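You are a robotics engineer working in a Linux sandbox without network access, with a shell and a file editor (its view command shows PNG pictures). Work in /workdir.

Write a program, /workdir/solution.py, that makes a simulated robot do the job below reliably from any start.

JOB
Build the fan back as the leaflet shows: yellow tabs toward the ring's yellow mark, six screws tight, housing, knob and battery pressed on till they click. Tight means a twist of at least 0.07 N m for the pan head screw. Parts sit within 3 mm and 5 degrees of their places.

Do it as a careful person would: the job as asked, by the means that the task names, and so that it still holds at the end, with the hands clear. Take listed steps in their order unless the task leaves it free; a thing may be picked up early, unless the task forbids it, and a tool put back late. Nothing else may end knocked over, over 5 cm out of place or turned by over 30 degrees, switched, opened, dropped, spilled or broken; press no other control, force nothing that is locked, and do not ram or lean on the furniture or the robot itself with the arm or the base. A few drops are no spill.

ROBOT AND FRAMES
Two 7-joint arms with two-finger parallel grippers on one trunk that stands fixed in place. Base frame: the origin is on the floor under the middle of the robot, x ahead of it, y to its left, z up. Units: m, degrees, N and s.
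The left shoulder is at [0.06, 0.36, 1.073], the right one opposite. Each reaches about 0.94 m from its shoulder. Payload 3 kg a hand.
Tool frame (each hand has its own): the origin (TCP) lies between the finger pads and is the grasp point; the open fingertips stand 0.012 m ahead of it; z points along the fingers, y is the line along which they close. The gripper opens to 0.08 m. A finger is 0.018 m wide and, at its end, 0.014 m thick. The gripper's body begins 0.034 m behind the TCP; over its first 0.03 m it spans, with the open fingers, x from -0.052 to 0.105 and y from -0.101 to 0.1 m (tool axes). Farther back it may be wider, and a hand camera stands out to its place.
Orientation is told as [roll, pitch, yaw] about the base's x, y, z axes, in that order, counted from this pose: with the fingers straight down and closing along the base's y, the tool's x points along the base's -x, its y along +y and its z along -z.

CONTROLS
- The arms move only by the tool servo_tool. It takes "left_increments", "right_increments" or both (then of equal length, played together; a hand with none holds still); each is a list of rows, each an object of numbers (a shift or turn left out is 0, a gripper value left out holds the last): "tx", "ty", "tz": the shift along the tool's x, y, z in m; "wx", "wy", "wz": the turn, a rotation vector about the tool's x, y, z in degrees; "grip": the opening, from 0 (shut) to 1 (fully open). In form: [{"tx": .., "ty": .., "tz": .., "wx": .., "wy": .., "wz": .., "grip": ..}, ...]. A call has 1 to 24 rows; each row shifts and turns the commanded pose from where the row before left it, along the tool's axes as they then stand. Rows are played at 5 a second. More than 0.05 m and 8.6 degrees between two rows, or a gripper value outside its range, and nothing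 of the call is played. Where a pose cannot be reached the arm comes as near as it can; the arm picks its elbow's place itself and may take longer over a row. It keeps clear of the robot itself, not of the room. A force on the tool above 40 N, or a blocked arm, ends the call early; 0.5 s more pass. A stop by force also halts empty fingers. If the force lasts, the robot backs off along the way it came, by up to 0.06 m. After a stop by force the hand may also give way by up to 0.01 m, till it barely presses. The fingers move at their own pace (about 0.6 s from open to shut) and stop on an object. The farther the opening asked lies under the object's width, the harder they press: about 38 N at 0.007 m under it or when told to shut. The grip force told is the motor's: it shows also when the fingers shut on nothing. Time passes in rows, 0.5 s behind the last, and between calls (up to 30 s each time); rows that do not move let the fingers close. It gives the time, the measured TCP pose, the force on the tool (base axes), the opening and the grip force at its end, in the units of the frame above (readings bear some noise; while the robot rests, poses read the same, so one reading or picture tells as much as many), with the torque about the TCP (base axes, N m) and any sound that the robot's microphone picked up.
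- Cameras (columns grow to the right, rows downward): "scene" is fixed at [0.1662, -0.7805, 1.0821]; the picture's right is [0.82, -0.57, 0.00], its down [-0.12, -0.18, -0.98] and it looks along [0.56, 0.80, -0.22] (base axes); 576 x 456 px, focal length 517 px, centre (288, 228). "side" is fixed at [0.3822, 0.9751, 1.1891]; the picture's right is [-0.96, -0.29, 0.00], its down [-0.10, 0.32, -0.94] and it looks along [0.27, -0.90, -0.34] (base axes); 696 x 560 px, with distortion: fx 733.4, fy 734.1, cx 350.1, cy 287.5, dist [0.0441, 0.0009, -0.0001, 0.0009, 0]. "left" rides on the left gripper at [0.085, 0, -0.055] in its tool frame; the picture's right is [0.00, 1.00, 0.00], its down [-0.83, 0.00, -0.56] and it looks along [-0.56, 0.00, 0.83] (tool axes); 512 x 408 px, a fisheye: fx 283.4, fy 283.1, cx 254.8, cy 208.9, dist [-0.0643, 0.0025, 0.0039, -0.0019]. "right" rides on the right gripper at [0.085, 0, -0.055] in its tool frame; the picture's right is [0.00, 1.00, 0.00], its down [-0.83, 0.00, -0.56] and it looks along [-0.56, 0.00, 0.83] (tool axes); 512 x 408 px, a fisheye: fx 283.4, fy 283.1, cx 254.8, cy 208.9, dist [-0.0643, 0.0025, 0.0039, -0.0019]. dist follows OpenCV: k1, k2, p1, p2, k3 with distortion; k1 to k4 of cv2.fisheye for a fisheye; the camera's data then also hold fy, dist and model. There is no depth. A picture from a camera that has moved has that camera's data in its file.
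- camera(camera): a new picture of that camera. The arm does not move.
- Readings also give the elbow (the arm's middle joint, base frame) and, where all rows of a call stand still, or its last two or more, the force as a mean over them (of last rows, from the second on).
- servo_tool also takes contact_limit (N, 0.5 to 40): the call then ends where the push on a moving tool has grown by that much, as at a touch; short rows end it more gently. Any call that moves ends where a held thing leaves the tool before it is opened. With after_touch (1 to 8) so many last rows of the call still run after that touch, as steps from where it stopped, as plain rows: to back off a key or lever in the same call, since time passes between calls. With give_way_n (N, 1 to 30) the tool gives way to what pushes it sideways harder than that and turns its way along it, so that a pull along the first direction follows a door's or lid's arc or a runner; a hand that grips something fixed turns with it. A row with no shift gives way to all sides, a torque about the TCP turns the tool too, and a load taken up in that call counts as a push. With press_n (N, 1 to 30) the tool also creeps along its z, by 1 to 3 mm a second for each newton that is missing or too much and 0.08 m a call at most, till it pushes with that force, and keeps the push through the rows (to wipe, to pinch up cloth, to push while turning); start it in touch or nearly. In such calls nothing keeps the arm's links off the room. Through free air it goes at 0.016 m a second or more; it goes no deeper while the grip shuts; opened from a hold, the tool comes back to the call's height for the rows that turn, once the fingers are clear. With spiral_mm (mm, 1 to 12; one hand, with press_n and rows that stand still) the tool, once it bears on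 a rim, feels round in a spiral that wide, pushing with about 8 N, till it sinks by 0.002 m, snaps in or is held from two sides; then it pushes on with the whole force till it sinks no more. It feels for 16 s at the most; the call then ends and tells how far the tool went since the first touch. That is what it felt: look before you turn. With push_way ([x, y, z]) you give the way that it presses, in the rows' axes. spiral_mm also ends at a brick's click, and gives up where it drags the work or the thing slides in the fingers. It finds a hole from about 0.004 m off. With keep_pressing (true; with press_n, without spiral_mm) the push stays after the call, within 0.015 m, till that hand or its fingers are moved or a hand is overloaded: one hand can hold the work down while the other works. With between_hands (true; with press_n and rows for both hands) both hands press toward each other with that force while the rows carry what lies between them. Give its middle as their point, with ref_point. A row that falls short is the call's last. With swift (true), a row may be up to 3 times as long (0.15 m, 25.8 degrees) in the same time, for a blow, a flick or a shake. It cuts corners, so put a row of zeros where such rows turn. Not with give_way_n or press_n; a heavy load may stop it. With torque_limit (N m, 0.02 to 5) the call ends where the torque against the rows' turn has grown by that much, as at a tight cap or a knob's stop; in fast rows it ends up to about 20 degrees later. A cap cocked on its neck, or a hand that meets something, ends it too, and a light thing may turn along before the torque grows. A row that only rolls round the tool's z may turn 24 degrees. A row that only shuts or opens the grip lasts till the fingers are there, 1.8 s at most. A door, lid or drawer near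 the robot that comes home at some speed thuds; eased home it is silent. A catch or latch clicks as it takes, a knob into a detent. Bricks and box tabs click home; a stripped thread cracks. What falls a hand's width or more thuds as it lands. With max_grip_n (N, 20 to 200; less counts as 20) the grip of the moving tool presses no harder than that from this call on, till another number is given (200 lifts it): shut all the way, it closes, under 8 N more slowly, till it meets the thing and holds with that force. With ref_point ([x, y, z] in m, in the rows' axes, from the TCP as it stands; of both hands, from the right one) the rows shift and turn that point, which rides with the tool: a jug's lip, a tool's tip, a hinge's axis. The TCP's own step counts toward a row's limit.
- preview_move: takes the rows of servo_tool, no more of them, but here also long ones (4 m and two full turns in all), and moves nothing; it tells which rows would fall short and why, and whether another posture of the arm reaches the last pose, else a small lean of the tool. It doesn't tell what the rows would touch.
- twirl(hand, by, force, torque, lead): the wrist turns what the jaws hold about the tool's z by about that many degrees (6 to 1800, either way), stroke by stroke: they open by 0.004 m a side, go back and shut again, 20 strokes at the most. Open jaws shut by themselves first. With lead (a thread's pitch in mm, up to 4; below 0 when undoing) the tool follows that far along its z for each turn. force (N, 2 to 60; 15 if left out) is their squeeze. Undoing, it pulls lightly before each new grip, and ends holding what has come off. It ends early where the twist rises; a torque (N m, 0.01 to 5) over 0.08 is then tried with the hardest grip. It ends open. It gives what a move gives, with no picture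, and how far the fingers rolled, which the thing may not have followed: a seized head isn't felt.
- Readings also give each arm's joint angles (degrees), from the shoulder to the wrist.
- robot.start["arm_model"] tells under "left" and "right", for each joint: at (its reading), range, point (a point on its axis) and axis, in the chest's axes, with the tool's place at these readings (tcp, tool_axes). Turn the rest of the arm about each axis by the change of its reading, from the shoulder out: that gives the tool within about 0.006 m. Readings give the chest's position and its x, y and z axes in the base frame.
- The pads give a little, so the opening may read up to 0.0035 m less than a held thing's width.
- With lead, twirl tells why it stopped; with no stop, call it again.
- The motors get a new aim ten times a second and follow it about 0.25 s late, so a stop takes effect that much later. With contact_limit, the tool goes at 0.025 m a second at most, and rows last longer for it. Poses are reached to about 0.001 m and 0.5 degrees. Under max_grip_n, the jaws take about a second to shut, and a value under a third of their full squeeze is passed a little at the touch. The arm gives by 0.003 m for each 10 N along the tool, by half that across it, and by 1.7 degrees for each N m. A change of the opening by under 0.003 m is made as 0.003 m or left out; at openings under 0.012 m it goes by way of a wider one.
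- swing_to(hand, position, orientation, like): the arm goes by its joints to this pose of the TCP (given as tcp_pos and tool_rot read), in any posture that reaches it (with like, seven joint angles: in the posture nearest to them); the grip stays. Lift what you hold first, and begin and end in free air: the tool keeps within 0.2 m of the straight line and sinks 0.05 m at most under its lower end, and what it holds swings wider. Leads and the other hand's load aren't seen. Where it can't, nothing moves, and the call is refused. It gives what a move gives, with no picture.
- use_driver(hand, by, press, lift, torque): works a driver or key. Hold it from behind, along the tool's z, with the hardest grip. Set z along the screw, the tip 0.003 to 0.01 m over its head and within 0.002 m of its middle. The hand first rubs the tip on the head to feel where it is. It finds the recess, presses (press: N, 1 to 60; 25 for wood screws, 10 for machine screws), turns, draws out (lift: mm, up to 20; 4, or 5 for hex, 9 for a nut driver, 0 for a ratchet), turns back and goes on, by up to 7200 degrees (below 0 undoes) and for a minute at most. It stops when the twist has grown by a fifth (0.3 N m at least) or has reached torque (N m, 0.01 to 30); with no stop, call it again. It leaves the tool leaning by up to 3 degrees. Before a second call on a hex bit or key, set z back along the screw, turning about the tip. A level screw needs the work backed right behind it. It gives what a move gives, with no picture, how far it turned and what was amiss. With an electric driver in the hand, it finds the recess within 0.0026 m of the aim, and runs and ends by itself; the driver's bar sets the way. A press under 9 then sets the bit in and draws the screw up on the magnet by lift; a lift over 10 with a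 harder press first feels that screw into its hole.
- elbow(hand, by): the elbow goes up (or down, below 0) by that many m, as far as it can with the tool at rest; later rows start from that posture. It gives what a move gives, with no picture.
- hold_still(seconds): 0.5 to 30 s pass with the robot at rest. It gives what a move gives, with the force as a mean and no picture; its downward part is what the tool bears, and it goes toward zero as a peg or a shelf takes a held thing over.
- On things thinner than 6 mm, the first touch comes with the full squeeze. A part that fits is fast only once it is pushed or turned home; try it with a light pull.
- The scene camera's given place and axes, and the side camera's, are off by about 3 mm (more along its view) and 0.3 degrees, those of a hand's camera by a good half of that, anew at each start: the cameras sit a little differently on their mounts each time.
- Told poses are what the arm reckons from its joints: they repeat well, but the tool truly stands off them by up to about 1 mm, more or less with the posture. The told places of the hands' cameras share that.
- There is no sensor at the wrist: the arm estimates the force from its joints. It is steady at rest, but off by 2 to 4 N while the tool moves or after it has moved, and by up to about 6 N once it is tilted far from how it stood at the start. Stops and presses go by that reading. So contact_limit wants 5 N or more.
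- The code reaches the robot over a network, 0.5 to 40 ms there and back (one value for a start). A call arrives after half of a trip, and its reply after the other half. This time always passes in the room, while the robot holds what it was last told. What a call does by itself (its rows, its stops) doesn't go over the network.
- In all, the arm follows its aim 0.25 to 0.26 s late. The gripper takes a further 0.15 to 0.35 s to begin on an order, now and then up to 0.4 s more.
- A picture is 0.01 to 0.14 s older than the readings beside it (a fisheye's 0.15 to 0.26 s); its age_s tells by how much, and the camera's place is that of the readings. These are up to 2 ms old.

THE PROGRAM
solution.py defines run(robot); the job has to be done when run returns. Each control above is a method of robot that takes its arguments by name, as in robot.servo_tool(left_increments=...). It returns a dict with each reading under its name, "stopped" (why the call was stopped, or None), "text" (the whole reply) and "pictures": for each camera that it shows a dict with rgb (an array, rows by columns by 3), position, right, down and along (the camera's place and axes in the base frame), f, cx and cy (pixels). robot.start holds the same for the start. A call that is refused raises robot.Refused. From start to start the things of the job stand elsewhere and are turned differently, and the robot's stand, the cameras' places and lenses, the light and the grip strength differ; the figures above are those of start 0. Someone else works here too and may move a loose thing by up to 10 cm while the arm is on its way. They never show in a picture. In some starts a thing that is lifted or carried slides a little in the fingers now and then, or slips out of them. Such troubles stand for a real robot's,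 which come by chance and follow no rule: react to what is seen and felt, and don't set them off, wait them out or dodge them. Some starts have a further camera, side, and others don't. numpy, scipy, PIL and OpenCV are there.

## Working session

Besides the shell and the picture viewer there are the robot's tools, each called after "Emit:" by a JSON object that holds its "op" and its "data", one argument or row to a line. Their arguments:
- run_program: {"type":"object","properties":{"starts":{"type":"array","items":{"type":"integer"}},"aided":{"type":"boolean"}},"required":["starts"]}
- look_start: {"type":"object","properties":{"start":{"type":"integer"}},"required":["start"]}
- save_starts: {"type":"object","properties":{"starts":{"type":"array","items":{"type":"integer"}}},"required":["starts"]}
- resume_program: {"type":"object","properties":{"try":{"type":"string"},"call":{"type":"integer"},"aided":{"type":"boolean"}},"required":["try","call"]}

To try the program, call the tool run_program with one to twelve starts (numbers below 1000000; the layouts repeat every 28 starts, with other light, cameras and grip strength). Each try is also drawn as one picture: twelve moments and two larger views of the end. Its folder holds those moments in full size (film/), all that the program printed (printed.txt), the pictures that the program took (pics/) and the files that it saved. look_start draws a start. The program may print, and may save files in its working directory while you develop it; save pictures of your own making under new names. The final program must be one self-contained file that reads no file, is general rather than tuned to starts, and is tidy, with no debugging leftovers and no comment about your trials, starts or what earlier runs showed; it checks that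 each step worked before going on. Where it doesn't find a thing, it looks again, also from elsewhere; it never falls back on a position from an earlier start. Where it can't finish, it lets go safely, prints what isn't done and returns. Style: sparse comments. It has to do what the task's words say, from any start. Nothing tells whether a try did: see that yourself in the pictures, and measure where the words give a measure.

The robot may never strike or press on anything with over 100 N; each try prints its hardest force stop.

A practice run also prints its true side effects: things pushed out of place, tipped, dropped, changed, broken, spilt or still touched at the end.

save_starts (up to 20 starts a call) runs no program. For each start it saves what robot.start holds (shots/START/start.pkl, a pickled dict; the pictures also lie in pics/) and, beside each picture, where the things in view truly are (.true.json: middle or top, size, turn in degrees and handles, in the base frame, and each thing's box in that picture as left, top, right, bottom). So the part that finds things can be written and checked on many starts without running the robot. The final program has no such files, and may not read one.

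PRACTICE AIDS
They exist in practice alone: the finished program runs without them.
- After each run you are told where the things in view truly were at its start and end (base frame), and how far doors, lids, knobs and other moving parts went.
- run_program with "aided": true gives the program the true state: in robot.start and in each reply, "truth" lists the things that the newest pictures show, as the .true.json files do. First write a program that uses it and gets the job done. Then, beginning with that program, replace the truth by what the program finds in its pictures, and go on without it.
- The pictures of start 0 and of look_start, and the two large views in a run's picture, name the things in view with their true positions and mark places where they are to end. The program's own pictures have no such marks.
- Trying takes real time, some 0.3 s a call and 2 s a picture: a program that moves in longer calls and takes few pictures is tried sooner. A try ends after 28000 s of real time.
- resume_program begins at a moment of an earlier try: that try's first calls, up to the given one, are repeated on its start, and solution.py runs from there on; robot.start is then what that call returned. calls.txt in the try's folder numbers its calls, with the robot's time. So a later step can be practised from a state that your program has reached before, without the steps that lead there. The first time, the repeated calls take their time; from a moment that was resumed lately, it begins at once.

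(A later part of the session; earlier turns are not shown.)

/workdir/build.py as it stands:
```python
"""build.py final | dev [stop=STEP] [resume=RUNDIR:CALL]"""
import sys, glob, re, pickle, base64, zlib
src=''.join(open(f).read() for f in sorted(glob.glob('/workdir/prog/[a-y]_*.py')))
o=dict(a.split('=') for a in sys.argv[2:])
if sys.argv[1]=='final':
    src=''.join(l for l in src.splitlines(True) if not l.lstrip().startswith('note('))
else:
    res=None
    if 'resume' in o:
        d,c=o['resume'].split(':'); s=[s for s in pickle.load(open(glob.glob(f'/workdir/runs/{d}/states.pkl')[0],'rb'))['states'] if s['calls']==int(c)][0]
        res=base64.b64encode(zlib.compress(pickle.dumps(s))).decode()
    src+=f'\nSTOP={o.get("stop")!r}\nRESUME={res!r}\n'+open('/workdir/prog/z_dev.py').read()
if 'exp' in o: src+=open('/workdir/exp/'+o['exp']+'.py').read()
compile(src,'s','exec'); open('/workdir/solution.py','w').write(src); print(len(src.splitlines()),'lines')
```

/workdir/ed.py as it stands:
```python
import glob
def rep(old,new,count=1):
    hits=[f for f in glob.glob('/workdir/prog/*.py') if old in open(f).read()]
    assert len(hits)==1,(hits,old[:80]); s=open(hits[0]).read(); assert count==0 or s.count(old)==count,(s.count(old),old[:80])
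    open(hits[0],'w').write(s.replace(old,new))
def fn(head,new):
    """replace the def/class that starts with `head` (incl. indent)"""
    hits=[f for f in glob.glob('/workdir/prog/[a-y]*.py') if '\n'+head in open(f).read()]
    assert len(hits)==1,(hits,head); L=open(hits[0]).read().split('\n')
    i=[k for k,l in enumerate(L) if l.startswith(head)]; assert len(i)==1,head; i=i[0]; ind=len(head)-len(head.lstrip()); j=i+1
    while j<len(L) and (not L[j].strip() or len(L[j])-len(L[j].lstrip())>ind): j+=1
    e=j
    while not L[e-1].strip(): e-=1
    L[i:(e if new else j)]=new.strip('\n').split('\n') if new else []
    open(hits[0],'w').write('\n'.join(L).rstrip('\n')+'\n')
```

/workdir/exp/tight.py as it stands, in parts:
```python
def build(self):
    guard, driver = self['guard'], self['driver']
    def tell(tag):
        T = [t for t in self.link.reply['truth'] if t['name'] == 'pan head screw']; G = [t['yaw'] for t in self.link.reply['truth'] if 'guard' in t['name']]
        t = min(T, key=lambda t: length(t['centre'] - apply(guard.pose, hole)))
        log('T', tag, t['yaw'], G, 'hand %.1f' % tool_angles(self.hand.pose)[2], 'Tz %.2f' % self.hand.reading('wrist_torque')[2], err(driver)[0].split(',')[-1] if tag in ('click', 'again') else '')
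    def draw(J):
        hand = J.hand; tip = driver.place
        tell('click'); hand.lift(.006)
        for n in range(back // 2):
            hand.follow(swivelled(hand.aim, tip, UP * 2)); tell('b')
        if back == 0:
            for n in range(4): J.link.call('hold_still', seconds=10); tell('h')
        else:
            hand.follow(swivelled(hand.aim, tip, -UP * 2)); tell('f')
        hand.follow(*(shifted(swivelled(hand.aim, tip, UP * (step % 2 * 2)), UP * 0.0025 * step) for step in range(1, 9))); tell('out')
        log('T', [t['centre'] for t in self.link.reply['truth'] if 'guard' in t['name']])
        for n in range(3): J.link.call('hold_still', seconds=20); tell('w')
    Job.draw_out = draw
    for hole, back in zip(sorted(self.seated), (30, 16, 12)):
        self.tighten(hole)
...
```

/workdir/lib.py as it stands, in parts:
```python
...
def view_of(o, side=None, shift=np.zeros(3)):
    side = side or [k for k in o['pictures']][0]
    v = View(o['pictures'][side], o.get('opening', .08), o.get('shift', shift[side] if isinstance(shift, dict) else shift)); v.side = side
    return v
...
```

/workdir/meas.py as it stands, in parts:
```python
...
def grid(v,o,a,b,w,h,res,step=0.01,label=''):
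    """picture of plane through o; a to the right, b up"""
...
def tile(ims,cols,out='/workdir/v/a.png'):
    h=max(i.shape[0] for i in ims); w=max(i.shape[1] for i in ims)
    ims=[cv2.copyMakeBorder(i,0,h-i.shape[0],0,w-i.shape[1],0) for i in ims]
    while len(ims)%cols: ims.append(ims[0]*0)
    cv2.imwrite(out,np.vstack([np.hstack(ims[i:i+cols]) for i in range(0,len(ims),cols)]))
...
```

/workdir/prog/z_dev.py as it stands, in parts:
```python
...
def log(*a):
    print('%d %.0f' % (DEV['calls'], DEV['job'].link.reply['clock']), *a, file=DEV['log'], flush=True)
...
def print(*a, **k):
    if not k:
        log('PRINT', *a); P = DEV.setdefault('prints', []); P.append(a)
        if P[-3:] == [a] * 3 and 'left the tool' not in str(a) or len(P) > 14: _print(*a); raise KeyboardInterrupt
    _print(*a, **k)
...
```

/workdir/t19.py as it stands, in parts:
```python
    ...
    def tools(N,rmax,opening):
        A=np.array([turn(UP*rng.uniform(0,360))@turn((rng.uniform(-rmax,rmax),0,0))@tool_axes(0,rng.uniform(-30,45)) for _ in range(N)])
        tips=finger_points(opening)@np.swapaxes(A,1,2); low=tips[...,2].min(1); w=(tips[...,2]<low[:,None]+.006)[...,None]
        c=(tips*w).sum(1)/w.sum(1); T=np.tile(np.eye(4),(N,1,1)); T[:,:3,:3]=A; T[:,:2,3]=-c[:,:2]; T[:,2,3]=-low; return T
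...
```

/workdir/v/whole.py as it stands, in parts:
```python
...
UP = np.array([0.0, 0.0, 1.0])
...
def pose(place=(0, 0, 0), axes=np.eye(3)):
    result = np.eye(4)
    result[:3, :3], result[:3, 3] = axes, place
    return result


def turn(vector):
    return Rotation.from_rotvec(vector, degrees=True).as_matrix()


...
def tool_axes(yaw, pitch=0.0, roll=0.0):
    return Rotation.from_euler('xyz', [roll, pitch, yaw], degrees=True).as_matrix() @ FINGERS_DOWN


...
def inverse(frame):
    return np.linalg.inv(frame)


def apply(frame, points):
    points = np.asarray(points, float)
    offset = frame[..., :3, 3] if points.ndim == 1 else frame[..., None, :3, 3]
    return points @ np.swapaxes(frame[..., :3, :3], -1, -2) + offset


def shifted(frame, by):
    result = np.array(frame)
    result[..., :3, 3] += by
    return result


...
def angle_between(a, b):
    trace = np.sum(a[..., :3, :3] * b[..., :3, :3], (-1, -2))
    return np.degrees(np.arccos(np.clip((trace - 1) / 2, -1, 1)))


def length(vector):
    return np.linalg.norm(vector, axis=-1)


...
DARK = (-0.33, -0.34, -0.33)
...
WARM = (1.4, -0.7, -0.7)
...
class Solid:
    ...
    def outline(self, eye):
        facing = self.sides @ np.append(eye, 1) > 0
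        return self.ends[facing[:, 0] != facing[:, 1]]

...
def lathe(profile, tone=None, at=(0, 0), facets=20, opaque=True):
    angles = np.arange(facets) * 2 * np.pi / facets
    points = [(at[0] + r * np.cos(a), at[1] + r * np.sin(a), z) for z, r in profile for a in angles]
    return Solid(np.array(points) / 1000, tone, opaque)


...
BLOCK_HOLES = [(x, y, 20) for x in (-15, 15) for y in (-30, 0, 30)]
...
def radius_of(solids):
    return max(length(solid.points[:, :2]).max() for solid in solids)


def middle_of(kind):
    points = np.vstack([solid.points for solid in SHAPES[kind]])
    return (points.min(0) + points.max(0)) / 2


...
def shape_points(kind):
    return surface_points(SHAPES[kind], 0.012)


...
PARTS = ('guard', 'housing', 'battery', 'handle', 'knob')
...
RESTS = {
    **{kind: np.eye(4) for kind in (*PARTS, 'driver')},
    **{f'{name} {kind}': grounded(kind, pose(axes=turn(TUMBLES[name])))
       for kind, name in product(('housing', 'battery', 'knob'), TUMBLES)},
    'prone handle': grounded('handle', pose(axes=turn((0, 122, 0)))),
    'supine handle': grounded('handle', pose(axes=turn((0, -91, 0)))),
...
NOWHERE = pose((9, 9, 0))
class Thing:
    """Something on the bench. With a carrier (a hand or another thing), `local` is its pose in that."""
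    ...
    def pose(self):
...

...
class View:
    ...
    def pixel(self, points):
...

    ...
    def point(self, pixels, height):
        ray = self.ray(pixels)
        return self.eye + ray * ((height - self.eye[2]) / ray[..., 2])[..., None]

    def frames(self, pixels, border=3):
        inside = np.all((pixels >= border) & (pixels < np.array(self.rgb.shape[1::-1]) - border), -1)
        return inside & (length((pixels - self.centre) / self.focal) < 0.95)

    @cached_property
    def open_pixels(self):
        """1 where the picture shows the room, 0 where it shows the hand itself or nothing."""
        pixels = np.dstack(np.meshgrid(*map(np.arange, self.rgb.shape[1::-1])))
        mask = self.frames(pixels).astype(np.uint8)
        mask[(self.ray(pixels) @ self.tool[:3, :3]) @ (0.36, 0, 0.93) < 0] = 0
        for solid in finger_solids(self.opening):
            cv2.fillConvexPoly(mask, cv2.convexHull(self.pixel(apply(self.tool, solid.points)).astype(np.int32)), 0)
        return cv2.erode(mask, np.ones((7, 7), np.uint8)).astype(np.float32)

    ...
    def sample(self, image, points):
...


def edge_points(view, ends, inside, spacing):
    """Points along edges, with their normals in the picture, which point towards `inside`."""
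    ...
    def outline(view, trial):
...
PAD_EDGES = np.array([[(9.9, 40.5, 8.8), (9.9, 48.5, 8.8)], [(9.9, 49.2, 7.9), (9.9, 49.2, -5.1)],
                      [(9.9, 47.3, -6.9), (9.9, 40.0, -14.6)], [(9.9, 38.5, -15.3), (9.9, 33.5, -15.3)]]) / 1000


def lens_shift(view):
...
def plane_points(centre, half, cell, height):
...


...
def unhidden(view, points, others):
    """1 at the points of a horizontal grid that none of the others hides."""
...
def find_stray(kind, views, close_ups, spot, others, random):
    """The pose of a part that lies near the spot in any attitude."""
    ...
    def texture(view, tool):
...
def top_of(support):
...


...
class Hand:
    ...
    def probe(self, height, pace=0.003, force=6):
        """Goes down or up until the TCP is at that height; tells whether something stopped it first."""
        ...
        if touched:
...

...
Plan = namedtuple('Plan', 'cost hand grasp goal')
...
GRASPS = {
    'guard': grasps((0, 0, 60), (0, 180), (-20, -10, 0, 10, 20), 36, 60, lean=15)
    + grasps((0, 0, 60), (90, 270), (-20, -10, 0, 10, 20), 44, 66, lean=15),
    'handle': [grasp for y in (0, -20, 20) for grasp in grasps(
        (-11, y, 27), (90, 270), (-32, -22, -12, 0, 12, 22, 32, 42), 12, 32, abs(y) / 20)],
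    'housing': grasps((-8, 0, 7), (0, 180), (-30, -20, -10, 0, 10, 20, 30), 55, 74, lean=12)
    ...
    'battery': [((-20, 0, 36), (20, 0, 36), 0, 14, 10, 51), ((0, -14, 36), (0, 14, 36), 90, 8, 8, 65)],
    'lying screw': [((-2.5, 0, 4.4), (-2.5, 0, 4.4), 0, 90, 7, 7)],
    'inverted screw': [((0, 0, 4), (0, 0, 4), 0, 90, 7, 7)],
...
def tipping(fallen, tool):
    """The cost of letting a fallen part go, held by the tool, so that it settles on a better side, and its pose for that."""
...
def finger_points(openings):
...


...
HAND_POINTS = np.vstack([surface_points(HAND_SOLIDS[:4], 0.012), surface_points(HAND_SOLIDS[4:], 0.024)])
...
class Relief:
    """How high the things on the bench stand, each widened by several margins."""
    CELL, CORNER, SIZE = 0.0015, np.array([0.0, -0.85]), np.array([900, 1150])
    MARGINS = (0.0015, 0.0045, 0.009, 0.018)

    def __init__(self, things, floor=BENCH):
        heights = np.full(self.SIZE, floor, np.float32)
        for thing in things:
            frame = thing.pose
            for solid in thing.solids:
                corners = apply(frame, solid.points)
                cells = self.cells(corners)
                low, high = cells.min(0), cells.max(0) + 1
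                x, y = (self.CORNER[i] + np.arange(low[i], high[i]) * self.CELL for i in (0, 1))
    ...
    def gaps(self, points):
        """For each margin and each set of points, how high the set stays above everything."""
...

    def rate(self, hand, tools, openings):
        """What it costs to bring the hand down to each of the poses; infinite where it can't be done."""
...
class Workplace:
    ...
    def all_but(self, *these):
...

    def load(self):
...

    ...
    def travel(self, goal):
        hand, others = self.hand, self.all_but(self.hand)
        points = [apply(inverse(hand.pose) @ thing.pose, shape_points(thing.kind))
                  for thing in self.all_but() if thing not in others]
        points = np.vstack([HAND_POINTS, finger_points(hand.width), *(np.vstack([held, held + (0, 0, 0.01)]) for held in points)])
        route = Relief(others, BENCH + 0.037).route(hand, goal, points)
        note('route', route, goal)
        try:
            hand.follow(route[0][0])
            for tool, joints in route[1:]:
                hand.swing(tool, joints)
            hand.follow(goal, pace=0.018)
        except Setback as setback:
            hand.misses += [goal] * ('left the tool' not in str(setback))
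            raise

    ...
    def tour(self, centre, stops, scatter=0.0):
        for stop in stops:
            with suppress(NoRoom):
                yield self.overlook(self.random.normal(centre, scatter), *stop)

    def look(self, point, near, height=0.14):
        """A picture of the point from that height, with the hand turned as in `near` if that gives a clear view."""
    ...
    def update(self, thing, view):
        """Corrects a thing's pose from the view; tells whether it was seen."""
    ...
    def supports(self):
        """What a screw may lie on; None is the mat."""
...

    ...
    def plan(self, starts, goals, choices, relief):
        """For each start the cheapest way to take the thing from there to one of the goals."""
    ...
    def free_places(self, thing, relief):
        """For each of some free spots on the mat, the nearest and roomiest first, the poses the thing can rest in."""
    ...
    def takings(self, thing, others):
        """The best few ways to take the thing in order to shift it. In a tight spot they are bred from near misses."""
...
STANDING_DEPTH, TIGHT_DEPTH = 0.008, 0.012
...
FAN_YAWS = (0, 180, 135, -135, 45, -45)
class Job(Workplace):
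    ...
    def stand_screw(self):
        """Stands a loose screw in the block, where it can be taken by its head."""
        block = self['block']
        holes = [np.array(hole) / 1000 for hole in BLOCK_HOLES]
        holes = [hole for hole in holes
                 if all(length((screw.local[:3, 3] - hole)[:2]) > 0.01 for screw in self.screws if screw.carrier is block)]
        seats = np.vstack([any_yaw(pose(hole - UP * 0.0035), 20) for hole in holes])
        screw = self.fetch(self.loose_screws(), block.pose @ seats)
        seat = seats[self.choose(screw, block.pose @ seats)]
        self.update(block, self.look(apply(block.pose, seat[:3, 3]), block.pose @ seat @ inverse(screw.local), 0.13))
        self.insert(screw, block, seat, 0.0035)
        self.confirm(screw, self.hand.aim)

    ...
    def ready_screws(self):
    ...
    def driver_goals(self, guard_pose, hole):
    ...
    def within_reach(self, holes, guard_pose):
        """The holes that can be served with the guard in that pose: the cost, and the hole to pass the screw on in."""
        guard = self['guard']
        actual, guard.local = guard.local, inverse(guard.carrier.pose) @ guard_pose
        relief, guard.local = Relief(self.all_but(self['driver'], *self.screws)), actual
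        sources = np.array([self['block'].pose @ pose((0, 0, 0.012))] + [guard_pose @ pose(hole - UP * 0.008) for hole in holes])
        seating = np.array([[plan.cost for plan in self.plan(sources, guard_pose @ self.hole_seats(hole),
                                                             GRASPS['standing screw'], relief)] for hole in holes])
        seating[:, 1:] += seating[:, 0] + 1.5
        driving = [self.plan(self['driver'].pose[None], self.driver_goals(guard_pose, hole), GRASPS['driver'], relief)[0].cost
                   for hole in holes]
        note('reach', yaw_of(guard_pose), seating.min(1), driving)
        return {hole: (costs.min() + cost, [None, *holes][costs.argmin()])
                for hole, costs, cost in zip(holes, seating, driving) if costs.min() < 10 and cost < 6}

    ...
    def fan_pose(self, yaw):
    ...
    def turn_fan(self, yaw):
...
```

View /workdir/v/a.png

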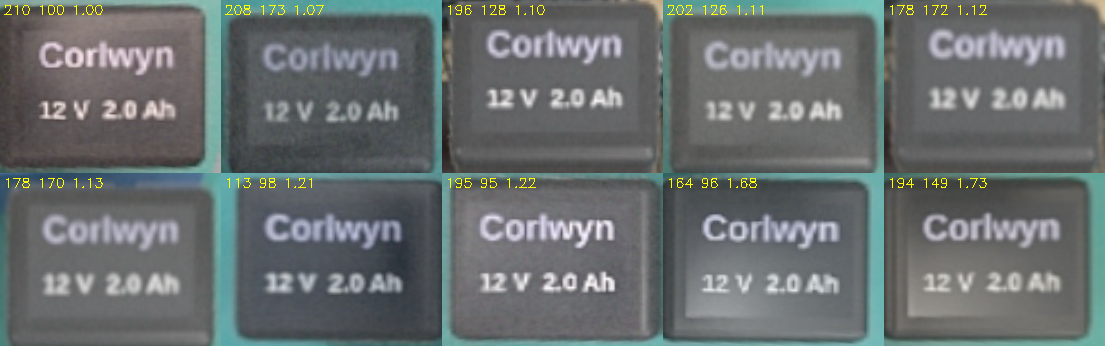

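```bash
cd /workdir && export OMP_NUM_THREADS=1 OPENBLAS_NUM_THREADS=1; cat > t51.py <<'E'
from lib import *
D=pickle.load(open('v/labels.pkl','rb')); R=[]
for n,k,o,f in D:
    v=view_of(o); top=v.sample(v.rgb,apply(f,plane_points((0,0),(0.02,0.018),0.0003,0.044)))
    ink=ndimage.white_tophat(top,(1,21,1)).mean(1)
    ink=ink-np.percentile(ink,15,0)
    lo,hi=np.array_split(ink,2)
    rows=lambda h:h.mean(1).sum()/h.mean(1).max()
    blue=lambda h:(h[:,2]@h[:,1])/(h[:,1]@h[:,1])
    both=lambda h:h[:,2].sum()/h[:,1].max()
    R.append([rows(hi)/rows(lo),blue(hi)/blue(lo),both(hi)/both(lo)])
R=np.log(R); print(np.sort(R,0)[:5].round(2).T,R.mean(0).round(2),R.std(0).round(3))
E
python3 t51.py
```

```text
[[0.1  0.17 0.17 0.19 0.19]
 [0.03 0.03 0.03 0.03 0.04]
 [0.16 0.22 0.22 0.26 0.27]] [0.27 0.07 0.35] [0.061 0.022 0.063]
```

```bash
cd /workdir && python3 - <<'E'
from ed import *
fn('def label_is_reversed(', '''
def label_is_reversed(view, battery):
    """The battery's taller and bluer line of lettering belongs on its +y half."""
    top = view.sample(view.rgb, apply(battery, plane_points((0, 0), (0.02, 0.018), 0.0003, 0.044)))
    ink = ndimage.white_tophat(top, (1, 21, 1)).mean(1)
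    halves = np.array_split(ink - np.percentile(ink, 15, 0) + 1e-6, 2)
    return np.argmax([half[:, 2].sum() / half[:, 1].max() for half in halves]) == 0
''')
E
for s in 210 217 219; do n=$(grep -m1 "grasp on the screw failed" runs/048_start$s/log.txt | cut -d' ' -f1); ./lg 048_start$s $((n-22)) $n | grep -v "route via" | tail -5 | cut -c1-130; echo; done; for n in $(grep "PRINT" runs/048_start208/log.txt | grep -v "left the" | cut -d' ' -f1); do ./lg 048_start208 $((n-25)) $n | grep -v "route via" | tail -5 | cut -c1-130; done
```

```text
161 STEP stand_screw_ahead ()
161 plan lying screw [480.3 -258.1 751.8] left 4.2 detour [-2 6 48]
165 see screw v26 .92 [-.5 -.6 0] -1.4 err [.6 .2 .5] tilt 79 [.92 .79 .57]
174 gripped w 2.9 z 2.8 err [4.3 -5.2 -2.7] tilt 92
174 PRINT stand_screw_ahead: the grasp on the screw failed

547 sunk [-.5 -.2 -.9] F [1 -1 0] w 12.1 err [.4 -.7 .9] yaw -.3 tilt 1 
549 plan lying screw [763.7 -147.2 751.8] right 10.8 detour [-1 29 101]
557 see screw v54 .94 [-1.6 -.2 0] -.5 err [.3 -.4 .5] tilt 79 [.94 .79 .65]
565 gripped w 2.9 z 2.3 err [-6.7 -2 -1.4] tilt 91
565 PRINT stand_screw_ahead: the grasp on the screw failed

429 STEP stand_screw_ahead ()
429 plan lying screw [780 -125.3 751.8] right 5.4 detour [0 25 114]
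435 see screw v39 .97 [.2 1.7 0] -.7 err [-.7 -.9 .5] tilt 79 [.97 .78 .67]
443 gripped w 3 z 3.6 err [5.5 3.4 -2.2] tilt 90
443 PRINT stand_screw_ahead: the grasp on the screw failed

105 STEP stand_screw_ahead ()
105 plan lying screw [738.6 -308.2 751.8] right 5.6 detour [0 7 -2]
111 see screw v19 .95 [-.4 -.6 0] .3 err [-.9 1.2 .5] tilt 79 [.95 .75 .62]
120 gripped w 7.7 z -.4 err [-.6 1.3 .8] tilt 79
128 PRINT stand_screw_ahead: the hand met something on its way down
1117 plan lying screw [896.8 -163.8 751.8] right 7.2 detour [0 35 142]
1122 see screw v111 .95 [-.1 -.6 0] -.3 err [-.4 -.5 -.5] tilt 80 [.95 .78 .71]
1122 plan lying screw [896.7 -164.4 751.8] right 6.8 detour [0 32 142]
1130 gripped w 0 z -.7 err [28.9 -2.1 -.1] tilt 79
1130 PRINT seat_screw: the grasp on the screw failed
1266 plan lying screw [886 -166.3 751.8] right 6.1 detour [0 28 149]
1269 see screw v131 .96 [.4 -1.6 0] -6.2 err [-.7 -.3 -.5] tilt 80 [.96 .8 .72]
1277 gripped w 2.9 z .1 err [7.7 3.1 .2] tilt 88
1277 PRINT seat_screw: the grasp on the screw failed
```

```bash
cd /workdir && python3 - <<'E'
from ed import *
rep("[((-2.5, 0, 4.4), (-2.5, 0, 4.4), 0, 90, 7, 7)]", "[((-2.5, 0, 4.4), (-2.5, 0, 4.4), 0, 90, 7, 6)]")
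E
awk 'length>120' prog/[a-y]*.py
```

```text
               lathe([(86, 9), (114, 19)]), box((-30.8, 20), (-4, 4), (98, 106), WARM), lathe([(0, .6), (5, 2.7), (86, 2.7)], ANY)],
TUMBLES = {'inverted': (180, 0, 0), 'left': (-90, 0, 0), 'right': (90, 0, 0), 'prone': (0, 90, 0), 'supine': (0, -90, 0)}
        return seen[..., :2] * (angle * np.polyval(self.bend, angle ** 2) / radius)[..., None] * self.focal + self.centre
        return np.concatenate([offset * (np.sin(angle) / radius)[..., None], np.cos(angle)[..., None]], -1) @ self.axes.T
            points, normals = edge_points(view, apply(frame, solid.outline(eye)), apply(frame, solid.points.mean(0)), spacing)
        found = [edge_points(view, apply(tool, PAD_EDGES * (1, side, 1)), apply(tool, (0.009, 0.041 * side, -0.003)), 1.5)
                cv2.fillConvexPoly(free, cv2.convexHull(view.pixel(apply(thing.pose, solid.points)).astype(np.int32)), 0)
            near = amount * (length(grid[0] - grid[0].reshape(-1, 3)[smooth.argmax()]) < min(1.8 * radius_of(SHAPES[kind]), 0.13))
    middle, cell = middle_of(kind) if kind != 'guard' else np.array((-0.08, 0, 0.065)), grid[1, 0, 0, 2] - grid[0, 0, 0, 2]
            order = np.argsort(weights @ -ndimage.map_coordinates(filled, ((points - grid[0, 0, 0]) / cell).T[::-1], order=1))
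    _, moved, stayed = np.corrcoef([texture(before, before.tool), texture(after, after.tool), texture(after, before.tool)])[0]
        clear &= unhidden(view, points, [Thing(support.kind, support.pose, [s for s in support.solids[1:] if s.tone != DARK])])
    x, y, heading = min(([np.cos(h * np.pi / 18), np.sin(h * np.pi / 18), h] for h in np.arange(0, 36, 1.5)), key=mismatch)
    starts = [([x, y, heading], lying_screw, 0), ([x * 4, y * 4, heading + 18], lying_screw, 0), ([0, 0], inverted_screw, 0)]
        return [dict(zip(('tx', 'ty', 'tz', 'wx', 'wy', 'wz'), map(float, [*shift, *spin / count]))) for shift in shifts]
                note('refused', sys.exc_info()[1], self.reading('joint angles').round(), posture.round(), joints.round())
    'battery': [((0, -17, 13), (0, 17, 32), 0, 64), ((-24, 0, 13), (24, 0, 32), 1, 50), ((-22, -15, 22), (22, 15, 22), 2, 44)],
    """A grasp that only serves to lay a thing down elsewhere, drawn with twelve dice (-1 to 1); None if it would not hold."""
    cost += (pitch / 50) ** 2 + (length(point[:2]) / 0.035) ** 2 if kind in PARTS or 'screw' in kind else tipping(kind, after)[0]
    """The cost of letting a fallen part go, held by the tool, so that it settles on a better side, and its pose for that."""
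    ups = np.array([RESTS[name][2, :3] @ turn((0, 12 * (name == 'handle'), 0)) for name in attitudes(kind) if name != fallen])
    costs = (np.arccos(np.clip(frames[:, 2, :3] @ ups.T, -1, 1)) / 0.3) ** 2 + 5 * np.maximum(RESTS[fallen][2, 2] + 1 - ups[:, 2], 0)
        keys = [(*grasp.after.flat, release_of(grasp)) if placing else (*grasp.before.flat, grasp.opening) for grasp in choices]
            tools = np.array([shifted(tool, UP * lift) for lift in (0, 0.015, 0.032, 0.055, 0.085, 0.12, 0.17, 0.23, 0.3)])
    [('right', -0.15, -0.4, 0, 15), ('right', 0.2, -0.3, 120, 25), ('left', -0.15, 0.4, 0, 15), ('left', 0.2, 0.2, -120, 25)],
    [('left', -0.05, 0.3, 0, 20), ('left', 0.1, 0.4, -110, 20), ('right', -0.2, -0.4, 0, 15), ('right', -0.2, -0.1, 0, 15),
     ('right', -0.1, -0.52, 45, 25), ('right', -0.05, 0, 0, 30), ('left', -0.2, 0.15, 0, 25), ('left', 0.15, 0.2, -170, 30)],
        self.things, self.screws = {kind: Thing(kind) for kind in ('jig', 'ring', 'block', 'stand', 'driver', *PARTS)}, []
        points = np.vstack([HAND_POINTS, finger_points(hand.width), *(np.vstack([held, held + (0, 0, 0.01)]) for held in points)])
        costs = np.minimum(relief.rate(hand, tools, hand.width if load else 0.08), 40) / 2 + angle_between(tools, near) / 45
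        view = self.look(np.append(corners.mean(0)[:2], corners[:, 2].max()), near, 0.13 + radius_of(thing.solids) * 0.6)
        return min(self.supports(), key=lambda support: abs(top_of(support) + 0.004 - apply(screw.pose, (0, 0, 0.013))[2]))
                close_ups.append(self.look(spot, pose(spot, tool_axes(bearing + yaw, 10)), 0.17 + radius_of(part.solids) / 2))
        frame = find_stray(part.kind, list(views), close_ups, spot, self.all_but(part), self.random) if close_ups else NOWHERE
                        best[number] = Plan(costs[number, k], hand, choices[usable[k]], goals[leaving[:, usable[k]].argmin()])
            legs = [self.plan(thing.pose[None], places @ tipping(thing.attitude, plan.grasp.after)[1], [plan.grasp], now)[0]
        """Looks at everything anew. A screw that vanished over a hole is taken to be in it; the driver will feel that."""
        self.hand.probe((goal @ inverse(thing.local))[2, 3] - beyond, {'screw': 0.0012, 'driver': 0.003}.get(thing.kind, 0.002))
        """Lowers a held thing at spot after spot round the goal, the likeliest first; yields how far it stays above it."""
                 if all(length((screw.local[:3, 3] - hole)[:2]) > 0.01 for screw in self.screws if screw.carrier is block)]
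        costs = np.min([relief.rate(hand, tools, 0.025).reshape(*free.shape, -1).min(2) for hand in self.hands.values()], 0)
        sources = np.array([self['block'].pose @ pose((0, 0, 0.012))] + [guard_pose @ pose(hole - UP * 0.008) for hole in holes])
        driving = [self.plan(self['driver'].pose[None], self.driver_goals(guard_pose, hole), GRASPS['driver'], relief)[0].cost
            hand.follow(*(shifted(swivelled(hand.aim, tip, UP * (step % 2 * 2)), UP * 0.0025 * step) for step in range(1, 9)))
            yaw = max(FAN_YAWS, key=lambda yaw: sum(30 - cost for cost, _ in self.within_reach(holes, self.fan_pose(yaw)).values()))
```

```bash
cd /workdir && export OMP_NUM_THREADS=1 OPENBLAS_NUM_THREADS=1; python3 - <<'E'
from ed import *
def br(a,b,ind): rep(a+' '+b, a+'\n'+' '*ind+b)
br("(98, 106), WARM),","lathe([(0, .6)",15)
br("'right': (90, 0, 0),","'prone'",11)
rep("        return seen[..., :2] * (angle * np.polyval(self.bend, angle ** 2) / radius)[..., None] * self.focal + self.centre",
    "        scale = angle * np.polyval(self.bend, angle ** 2) / radius\n        return seen[..., :2] * scale[..., None] * self.focal + self.centre")
rep("        return np.concatenate([offset * (np.sin(angle) / radius)[..., None], np.cos(angle)[..., None]], -1) @ self.axes.T",
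    "        across = offset * (np.sin(angle) / radius)[..., None]\n        return np.concatenate([across, np.cos(angle)[..., None]], -1) @ self.axes.T")
rep("            points, normals = edge_points(view, apply(frame, solid.outline(eye)), apply(frame, solid.points.mean(0)), spacing)",
    "            inside = apply(frame, solid.points.mean(0))\n            points, normals = edge_points(view, apply(frame, solid.outline(eye)), inside, spacing)")
rep("""        found = [edge_points(view, apply(tool, PAD_EDGES * (1, side, 1)), apply(tool, (0.009, 0.041 * side, -0.003)), 1.5)
                 for side in (1, -1)]""","""        found = [edge_points(view, apply(tool, PAD_EDGES * side), apply(tool, PAD_MIDDLE * side), 1.5)
                 for side in ((1, 1, 1), (1, -1, 1))]""")
rep("(9.9, 33.5, -15.3)]]) / 1000\n","(9.9, 33.5, -15.3)]]) / 1000\nPAD_MIDDLE = np.array((9, 41, -3)) / 1000\n")
rep("                cv2.fillConvexPoly(free, cv2.convexHull(view.pixel(apply(thing.pose, solid.points)).astype(np.int32)), 0)",
    "                view.blank(free, apply(thing.pose, solid.points))")
rep("            cv2.fillConvexPoly(mask, cv2.convexHull(self.pixel(apply(self.tool, solid.points)).astype(np.int32)), 0)",
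    "            self.blank(mask, apply(self.tool, solid.points))")
rep("    @cached_property\n    def open_pixels","    def blank(self, mask, corners):\n        cv2.fillConvexPoly(mask, cv2.convexHull(self.pixel(corners).astype(np.int32)), 0)\n\n    @cached_property\n    def open_pixels")
rep("            near = amount * (length(grid[0] - grid[0].reshape(-1, 3)[smooth.argmax()]) < min(",
    "            peak = grid[0].reshape(-1, 3)[smooth.argmax()]\n            near = amount * (length(grid[0] - peak) < min(")
rep("    middle, cell = middle_of(kind) if kind != 'guard' else np.array((-0.08, 0, 0.065)), grid[1, 0, 0, 2] - grid[0, 0, 0, 2]",
    "    middle = middle_of(kind) if kind != 'guard' else np.array((-0.08, 0, 0.065))\n    cell = grid[1, 0, 0, 2] - grid[0, 0, 0, 2]")
rep("            order = np.argsort(weights @ -ndimage.map_coordinates(filled, ((points - grid[0, 0, 0]) / cell).T[::-1], order=1))\n            trials = np.tile(trials[order[:25]], (20, 1))",
    "            scores = weights @ ndimage.map_coordinates(filled, ((points - grid[0, 0, 0]) / cell).T[::-1], order=1)\n            trials = np.tile(trials[np.argsort(-scores)[:25]], (20, 1))")
rep("    _, moved, stayed = np.corrcoef([texture(before, before.tool), texture(after, after.tool), texture(after, before.tool)])[0]",
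    "    textures = [texture(before, before.tool), texture(after, after.tool), texture(after, before.tool)]\n    _, moved, stayed = np.corrcoef(textures)[0]")
rep("        clear &= unhidden(view, points, [Thing(support.kind, support.pose, [s for s in support.solids[1:] if s.tone != DARK])])",
    "        fittings = [solid for solid in support.solids[1:] if solid.tone != DARK]\n        clear &= unhidden(view, points, [Thing(support.kind, support.pose, fittings)])")
rep("    x, y, heading = min(([np.cos(h * np.pi / 18), np.sin(h * np.pi / 18), h] for h in np.arange(0, 36, 1.5)), key=mismatch)",
    "    x, y, heading = min(([*turn(UP * yaw)[:2, 0], yaw / 10] for yaw in range(0, 360, 15)), key=mismatch)")
br("heading + 18], lying_screw, 0),","([0, 0], inv",14)
br("map(float, [*shift, *spin / count])))","for shift",16)
br("(24, 0, 32), 1, 50),","((-22",16)
rep("A grasp that only serves to lay a thing down elsewhere, drawn with twelve dice (-1 to 1); None if it would not hold.","A grasp that only serves to shift a thing, drawn with twelve dice (-1 to 1); None if it would not hold.")
rep("    cost += (pitch / 50) ** 2 + (length(point[:2]) / 0.035) ** 2 if kind in PARTS or 'screw' in kind else tipping(kind, after)[0]",
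    "    if kind in PARTS or 'screw' in kind:\n        cost += (pitch / 50) ** 2 + (length(point[:2]) / 0.035) ** 2\n    else:\n        cost += tipping(kind, after)[0]")
rep("The cost of letting a fallen part go, held by the tool, so that it settles on a better side, and its pose for that.","The cost of letting a fallen part go from that grasp so that it settles on a better side, and its pose then.")
br("12 * (name == 'handle'), 0))","for name",20)
rep("/ 0.3) ** 2 + 5 * np.maximum(RESTS","/ 0.3) ** 2\n    costs += 5 * np.maximum(RESTS")
br("grasp.opening)","for grasp in choices]\n        keys,",16)
rep("            tools = np.array([shifted(tool, UP * lift) for lift in (0, 0.015, 0.032, 0.055, 0.085, 0.12, 0.17, 0.23, 0.3)])",
    "            tools = np.array([shifted(tool, UP * lift) for lift in self.LIFTS])")
rep("    MARGINS = (0.0015, 0.0045, 0.009, 0.018)\n","    MARGINS = (0.0015, 0.0045, 0.009, 0.018)\n    LIFTS = (0, 0.015, 0.032, 0.055, 0.085, 0.12, 0.17, 0.23, 0.3)\n")
br("('right', 0.2, -0.3, 120, 25),","('left', -0.15",5)
rep("""    [('left', -0.05, 0.3, 0, 20), ('left', 0.1, 0.4, -110, 20), ('right', -0.2, -0.4, 0, 15), ('right', -0.2, -0.1, 0, 15),
     ('right', 0, -0.45, 80, 15), ('right', 0, -0.15, 90, 25), ('right', 0.15, -0.05, 180, 30),
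     ('right', 0.15, -0.25, 170, 30)],""","""    [('left', -0.05, 0.3, 0, 20), ('left', 0.1, 0.4, -110, 20), ('right', -0.2, -0.4, 0, 15),
     ('right', -0.2, -0.1, 0, 15), ('right', 0, -0.45, 80, 15), ('right', 0, -0.15, 90, 25),
     ('right', 0.15, -0.05, 180, 30), ('right', 0.15, -0.25, 170, 30)],""")
br("('left', -0.2, 0.15, 0, 25),","('left', 0.15",5)
rep("        self.things, self.screws = {kind: Thing(kind) for kind in ('jig', 'ring', 'block', 'stand', 'driver', *PARTS)}, []",
    "        self.things = {kind: Thing(kind) for kind in ('jig', 'ring', 'block', 'stand', 'driver', *PARTS)}\n        self.screws = []")
rep("""        points = [apply(inverse(hand.pose) @ thing.pose, shape_points(thing.kind))
                  for thing in self.all_but() if thing not in others]
        points = np.vstack([HAND_POINTS, finger_points(hand.width), *(np.vstack([held, held + (0, 0, 0.01)]) for held in points)])""",
"""        held = [apply(inverse(hand.pose) @ thing.pose, shape_points(thing.kind)) + (0, 0, sag)
                for thing in self.all_but() if thing not in others for sag in (0, 0.01)]
        points = np.vstack([HAND_POINTS, finger_points(hand.width), *held])""")
rep("        costs = np.minimum(relief.rate(hand, tools, hand.width if load else 0.08), 40) / 2 + angle_between(tools, near) / 45\n        self.travel(tools[np.argmin(costs + 8 * (relief.gaps(sight)[1] < 0) + 50 * extra)])",
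    "        costs = np.minimum(relief.rate(hand, tools, hand.width if load else 0.08), 40) / 2\n        costs += angle_between(tools, near) / 45 + 8 * (relief.gaps(sight)[1] < 0) + 50 * extra\n        self.travel(tools[costs.argmin()])")
rep("        view = self.look(np.append(corners.mean(0)[:2], corners[:, 2].max()), near, 0.13 + radius_of(thing.solids) * 0.6)\n        return self.update(thing, view)",
    "        top = np.append(corners.mean(0)[:2], corners[:, 2].max())\n        return self.update(thing, self.look(top, near, 0.13 + radius_of(thing.solids) * 0.6))")
rep("        return min(self.supports(), key=lambda support: abs(top_of(support) + 0.004 - apply(screw.pose, (0, 0, 0.013))[2]))",
    "        height = apply(screw.pose, (0, 0, 0.013))[2] - 0.004\n        return min(self.supports(), key=lambda support: abs(top_of(support) - height))")
rep("""            with suppress(NoRoom):
                close_ups.append(self.look(spot, pose(spot, tool_axes(bearing + yaw, 10)), 0.17 + radius_of(part.solids) / 2))
        frame = find_stray(part.kind, list(views), close_ups, spot, self.all_but(part), self.random) if close_ups else NOWHERE""",
"""            near = pose(spot, tool_axes(bearing + yaw, 10))
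            with suppress(NoRoom):
                close_ups.append(self.look(spot, near, 0.17 + radius_of(part.solids) / 2))
        if not close_ups:
            return False
        frame = find_stray(part.kind, list(views), close_ups, spot, self.all_but(part), self.random)""")
rep("                        best[number] = Plan(costs[number, k], hand, choices[usable[k]], goals[leaving[:, usable[k]].argmin()])",
    "                        goal = goals[leaving[:, usable[k]].argmin()]\n                        best[number] = Plan(costs[number, k], hand, choices[usable[k]], goal)")
rep("""            legs = [self.plan(thing.pose[None], places @ tipping(thing.attitude, plan.grasp.after)[1], [plan.grasp], now)[0]
                    for places in islice(self.free_places(thing, then), 6) for plan in takings[:4]]""",
"""            legs = [self.plan(thing.pose[None], places @ tipping(thing.attitude, grasp.after)[1], [grasp], now)[0]
                    for places in islice(self.free_places(thing, then), 6) for _, _, grasp, _ in takings[:4]]""")
rep("Looks at everything anew. A screw that vanished over a hole is taken to be in it; the driver will feel that.","Looks at everything anew. A screw that vanished over a hole is taken to be in it till the driver tells.")
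rep("        self.hand.probe((goal @ inverse(thing.local))[2, 3] - beyond, {'screw': 0.0012, 'driver': 0.003}.get(thing.kind, 0.002))",
    "        pace = {'screw': 0.0012, 'driver': 0.003}.get(thing.kind, 0.002)\n        self.hand.probe((goal @ inverse(thing.local))[2, 3] - beyond, pace)")
rep("Lowers a held thing at spot after spot round the goal, the likeliest first; yields how far it stays above it.","Lowers a held thing at spots round the goal, the likeliest first; yields how far it stays above it.")
rep("""        holes = [np.array(hole) / 1000 for hole in BLOCK_HOLES]
        holes = [hole for hole in holes
                 if all(length((screw.local[:3, 3] - hole)[:2]) > 0.01 for screw in self.screws if screw.carrier is block)]""",
"""        holes = [hole for hole in np.array(BLOCK_HOLES) / 1000
                 if all(length((screw.local[:3, 3] - hole)[:2]) > 0.01 for screw in self.ready_screws())]""")
rep("        costs = np.min([relief.rate(hand, tools, 0.025).reshape(*free.shape, -1).min(2) for hand in self.hands.values()], 0)",
    "        costs = np.min([relief.rate(hand, tools, 0.025) for hand in self.hands.values()], 0)\n        costs = costs.reshape(*free.shape, -1).min(2)")
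rep("        sources = np.array([self['block'].pose @ pose((0, 0, 0.012))] + [guard_pose @ pose(hole - UP * 0.008) for hole in holes])",
    "        sources = np.array([self['block'].pose @ pose((0, 0, 0.012)),\n                            *(guard_pose @ pose(hole - UP * STANDING_DEPTH) for hole in holes)])")
rep("""        driving = [self.plan(self['driver'].pose[None], self.driver_goals(guard_pose, hole), GRASPS['driver'], relief)[0].cost
""","""        driving = [self.plan(driver.pose[None], self.driver_goals(guard_pose, hole), GRASPS['driver'], relief)[0].cost
""")
rep("""        guard = self['guard']
        actual, guard.local""","""        guard, driver = self['guard'], self['driver']
        actual, guard.local""")
rep("Relief(self.all_but(self['driver'], *self.screws))","Relief(self.all_but(driver, *self.screws))")
br("UP * 0.0025 * step)","for step in range(1, 9)",26)
rep("""            yaw = max(FAN_YAWS, key=lambda yaw: sum(30 - cost for cost, _ in self.within_reach(holes, self.fan_pose(yaw)).values()))
            self.turn_fan(yaw)""","""            reached = {yaw: self.within_reach(holes, self.fan_pose(yaw)).values() for yaw in FAN_YAWS}
            self.turn_fan(max(FAN_YAWS, key=lambda yaw: sum(30 - cost for cost, _ in reached[yaw])))""")
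E
python3 build.py final && python3 lint.py && python3 build.py dev
```

```text
2186 lines
unused in module {'CORNER', 'GIVE', 'LIFTS', 'SIZE', 'MARGINS', 'CELL'}
unused def __getitem__
undefined set()
long Counter()
2312 lines
```

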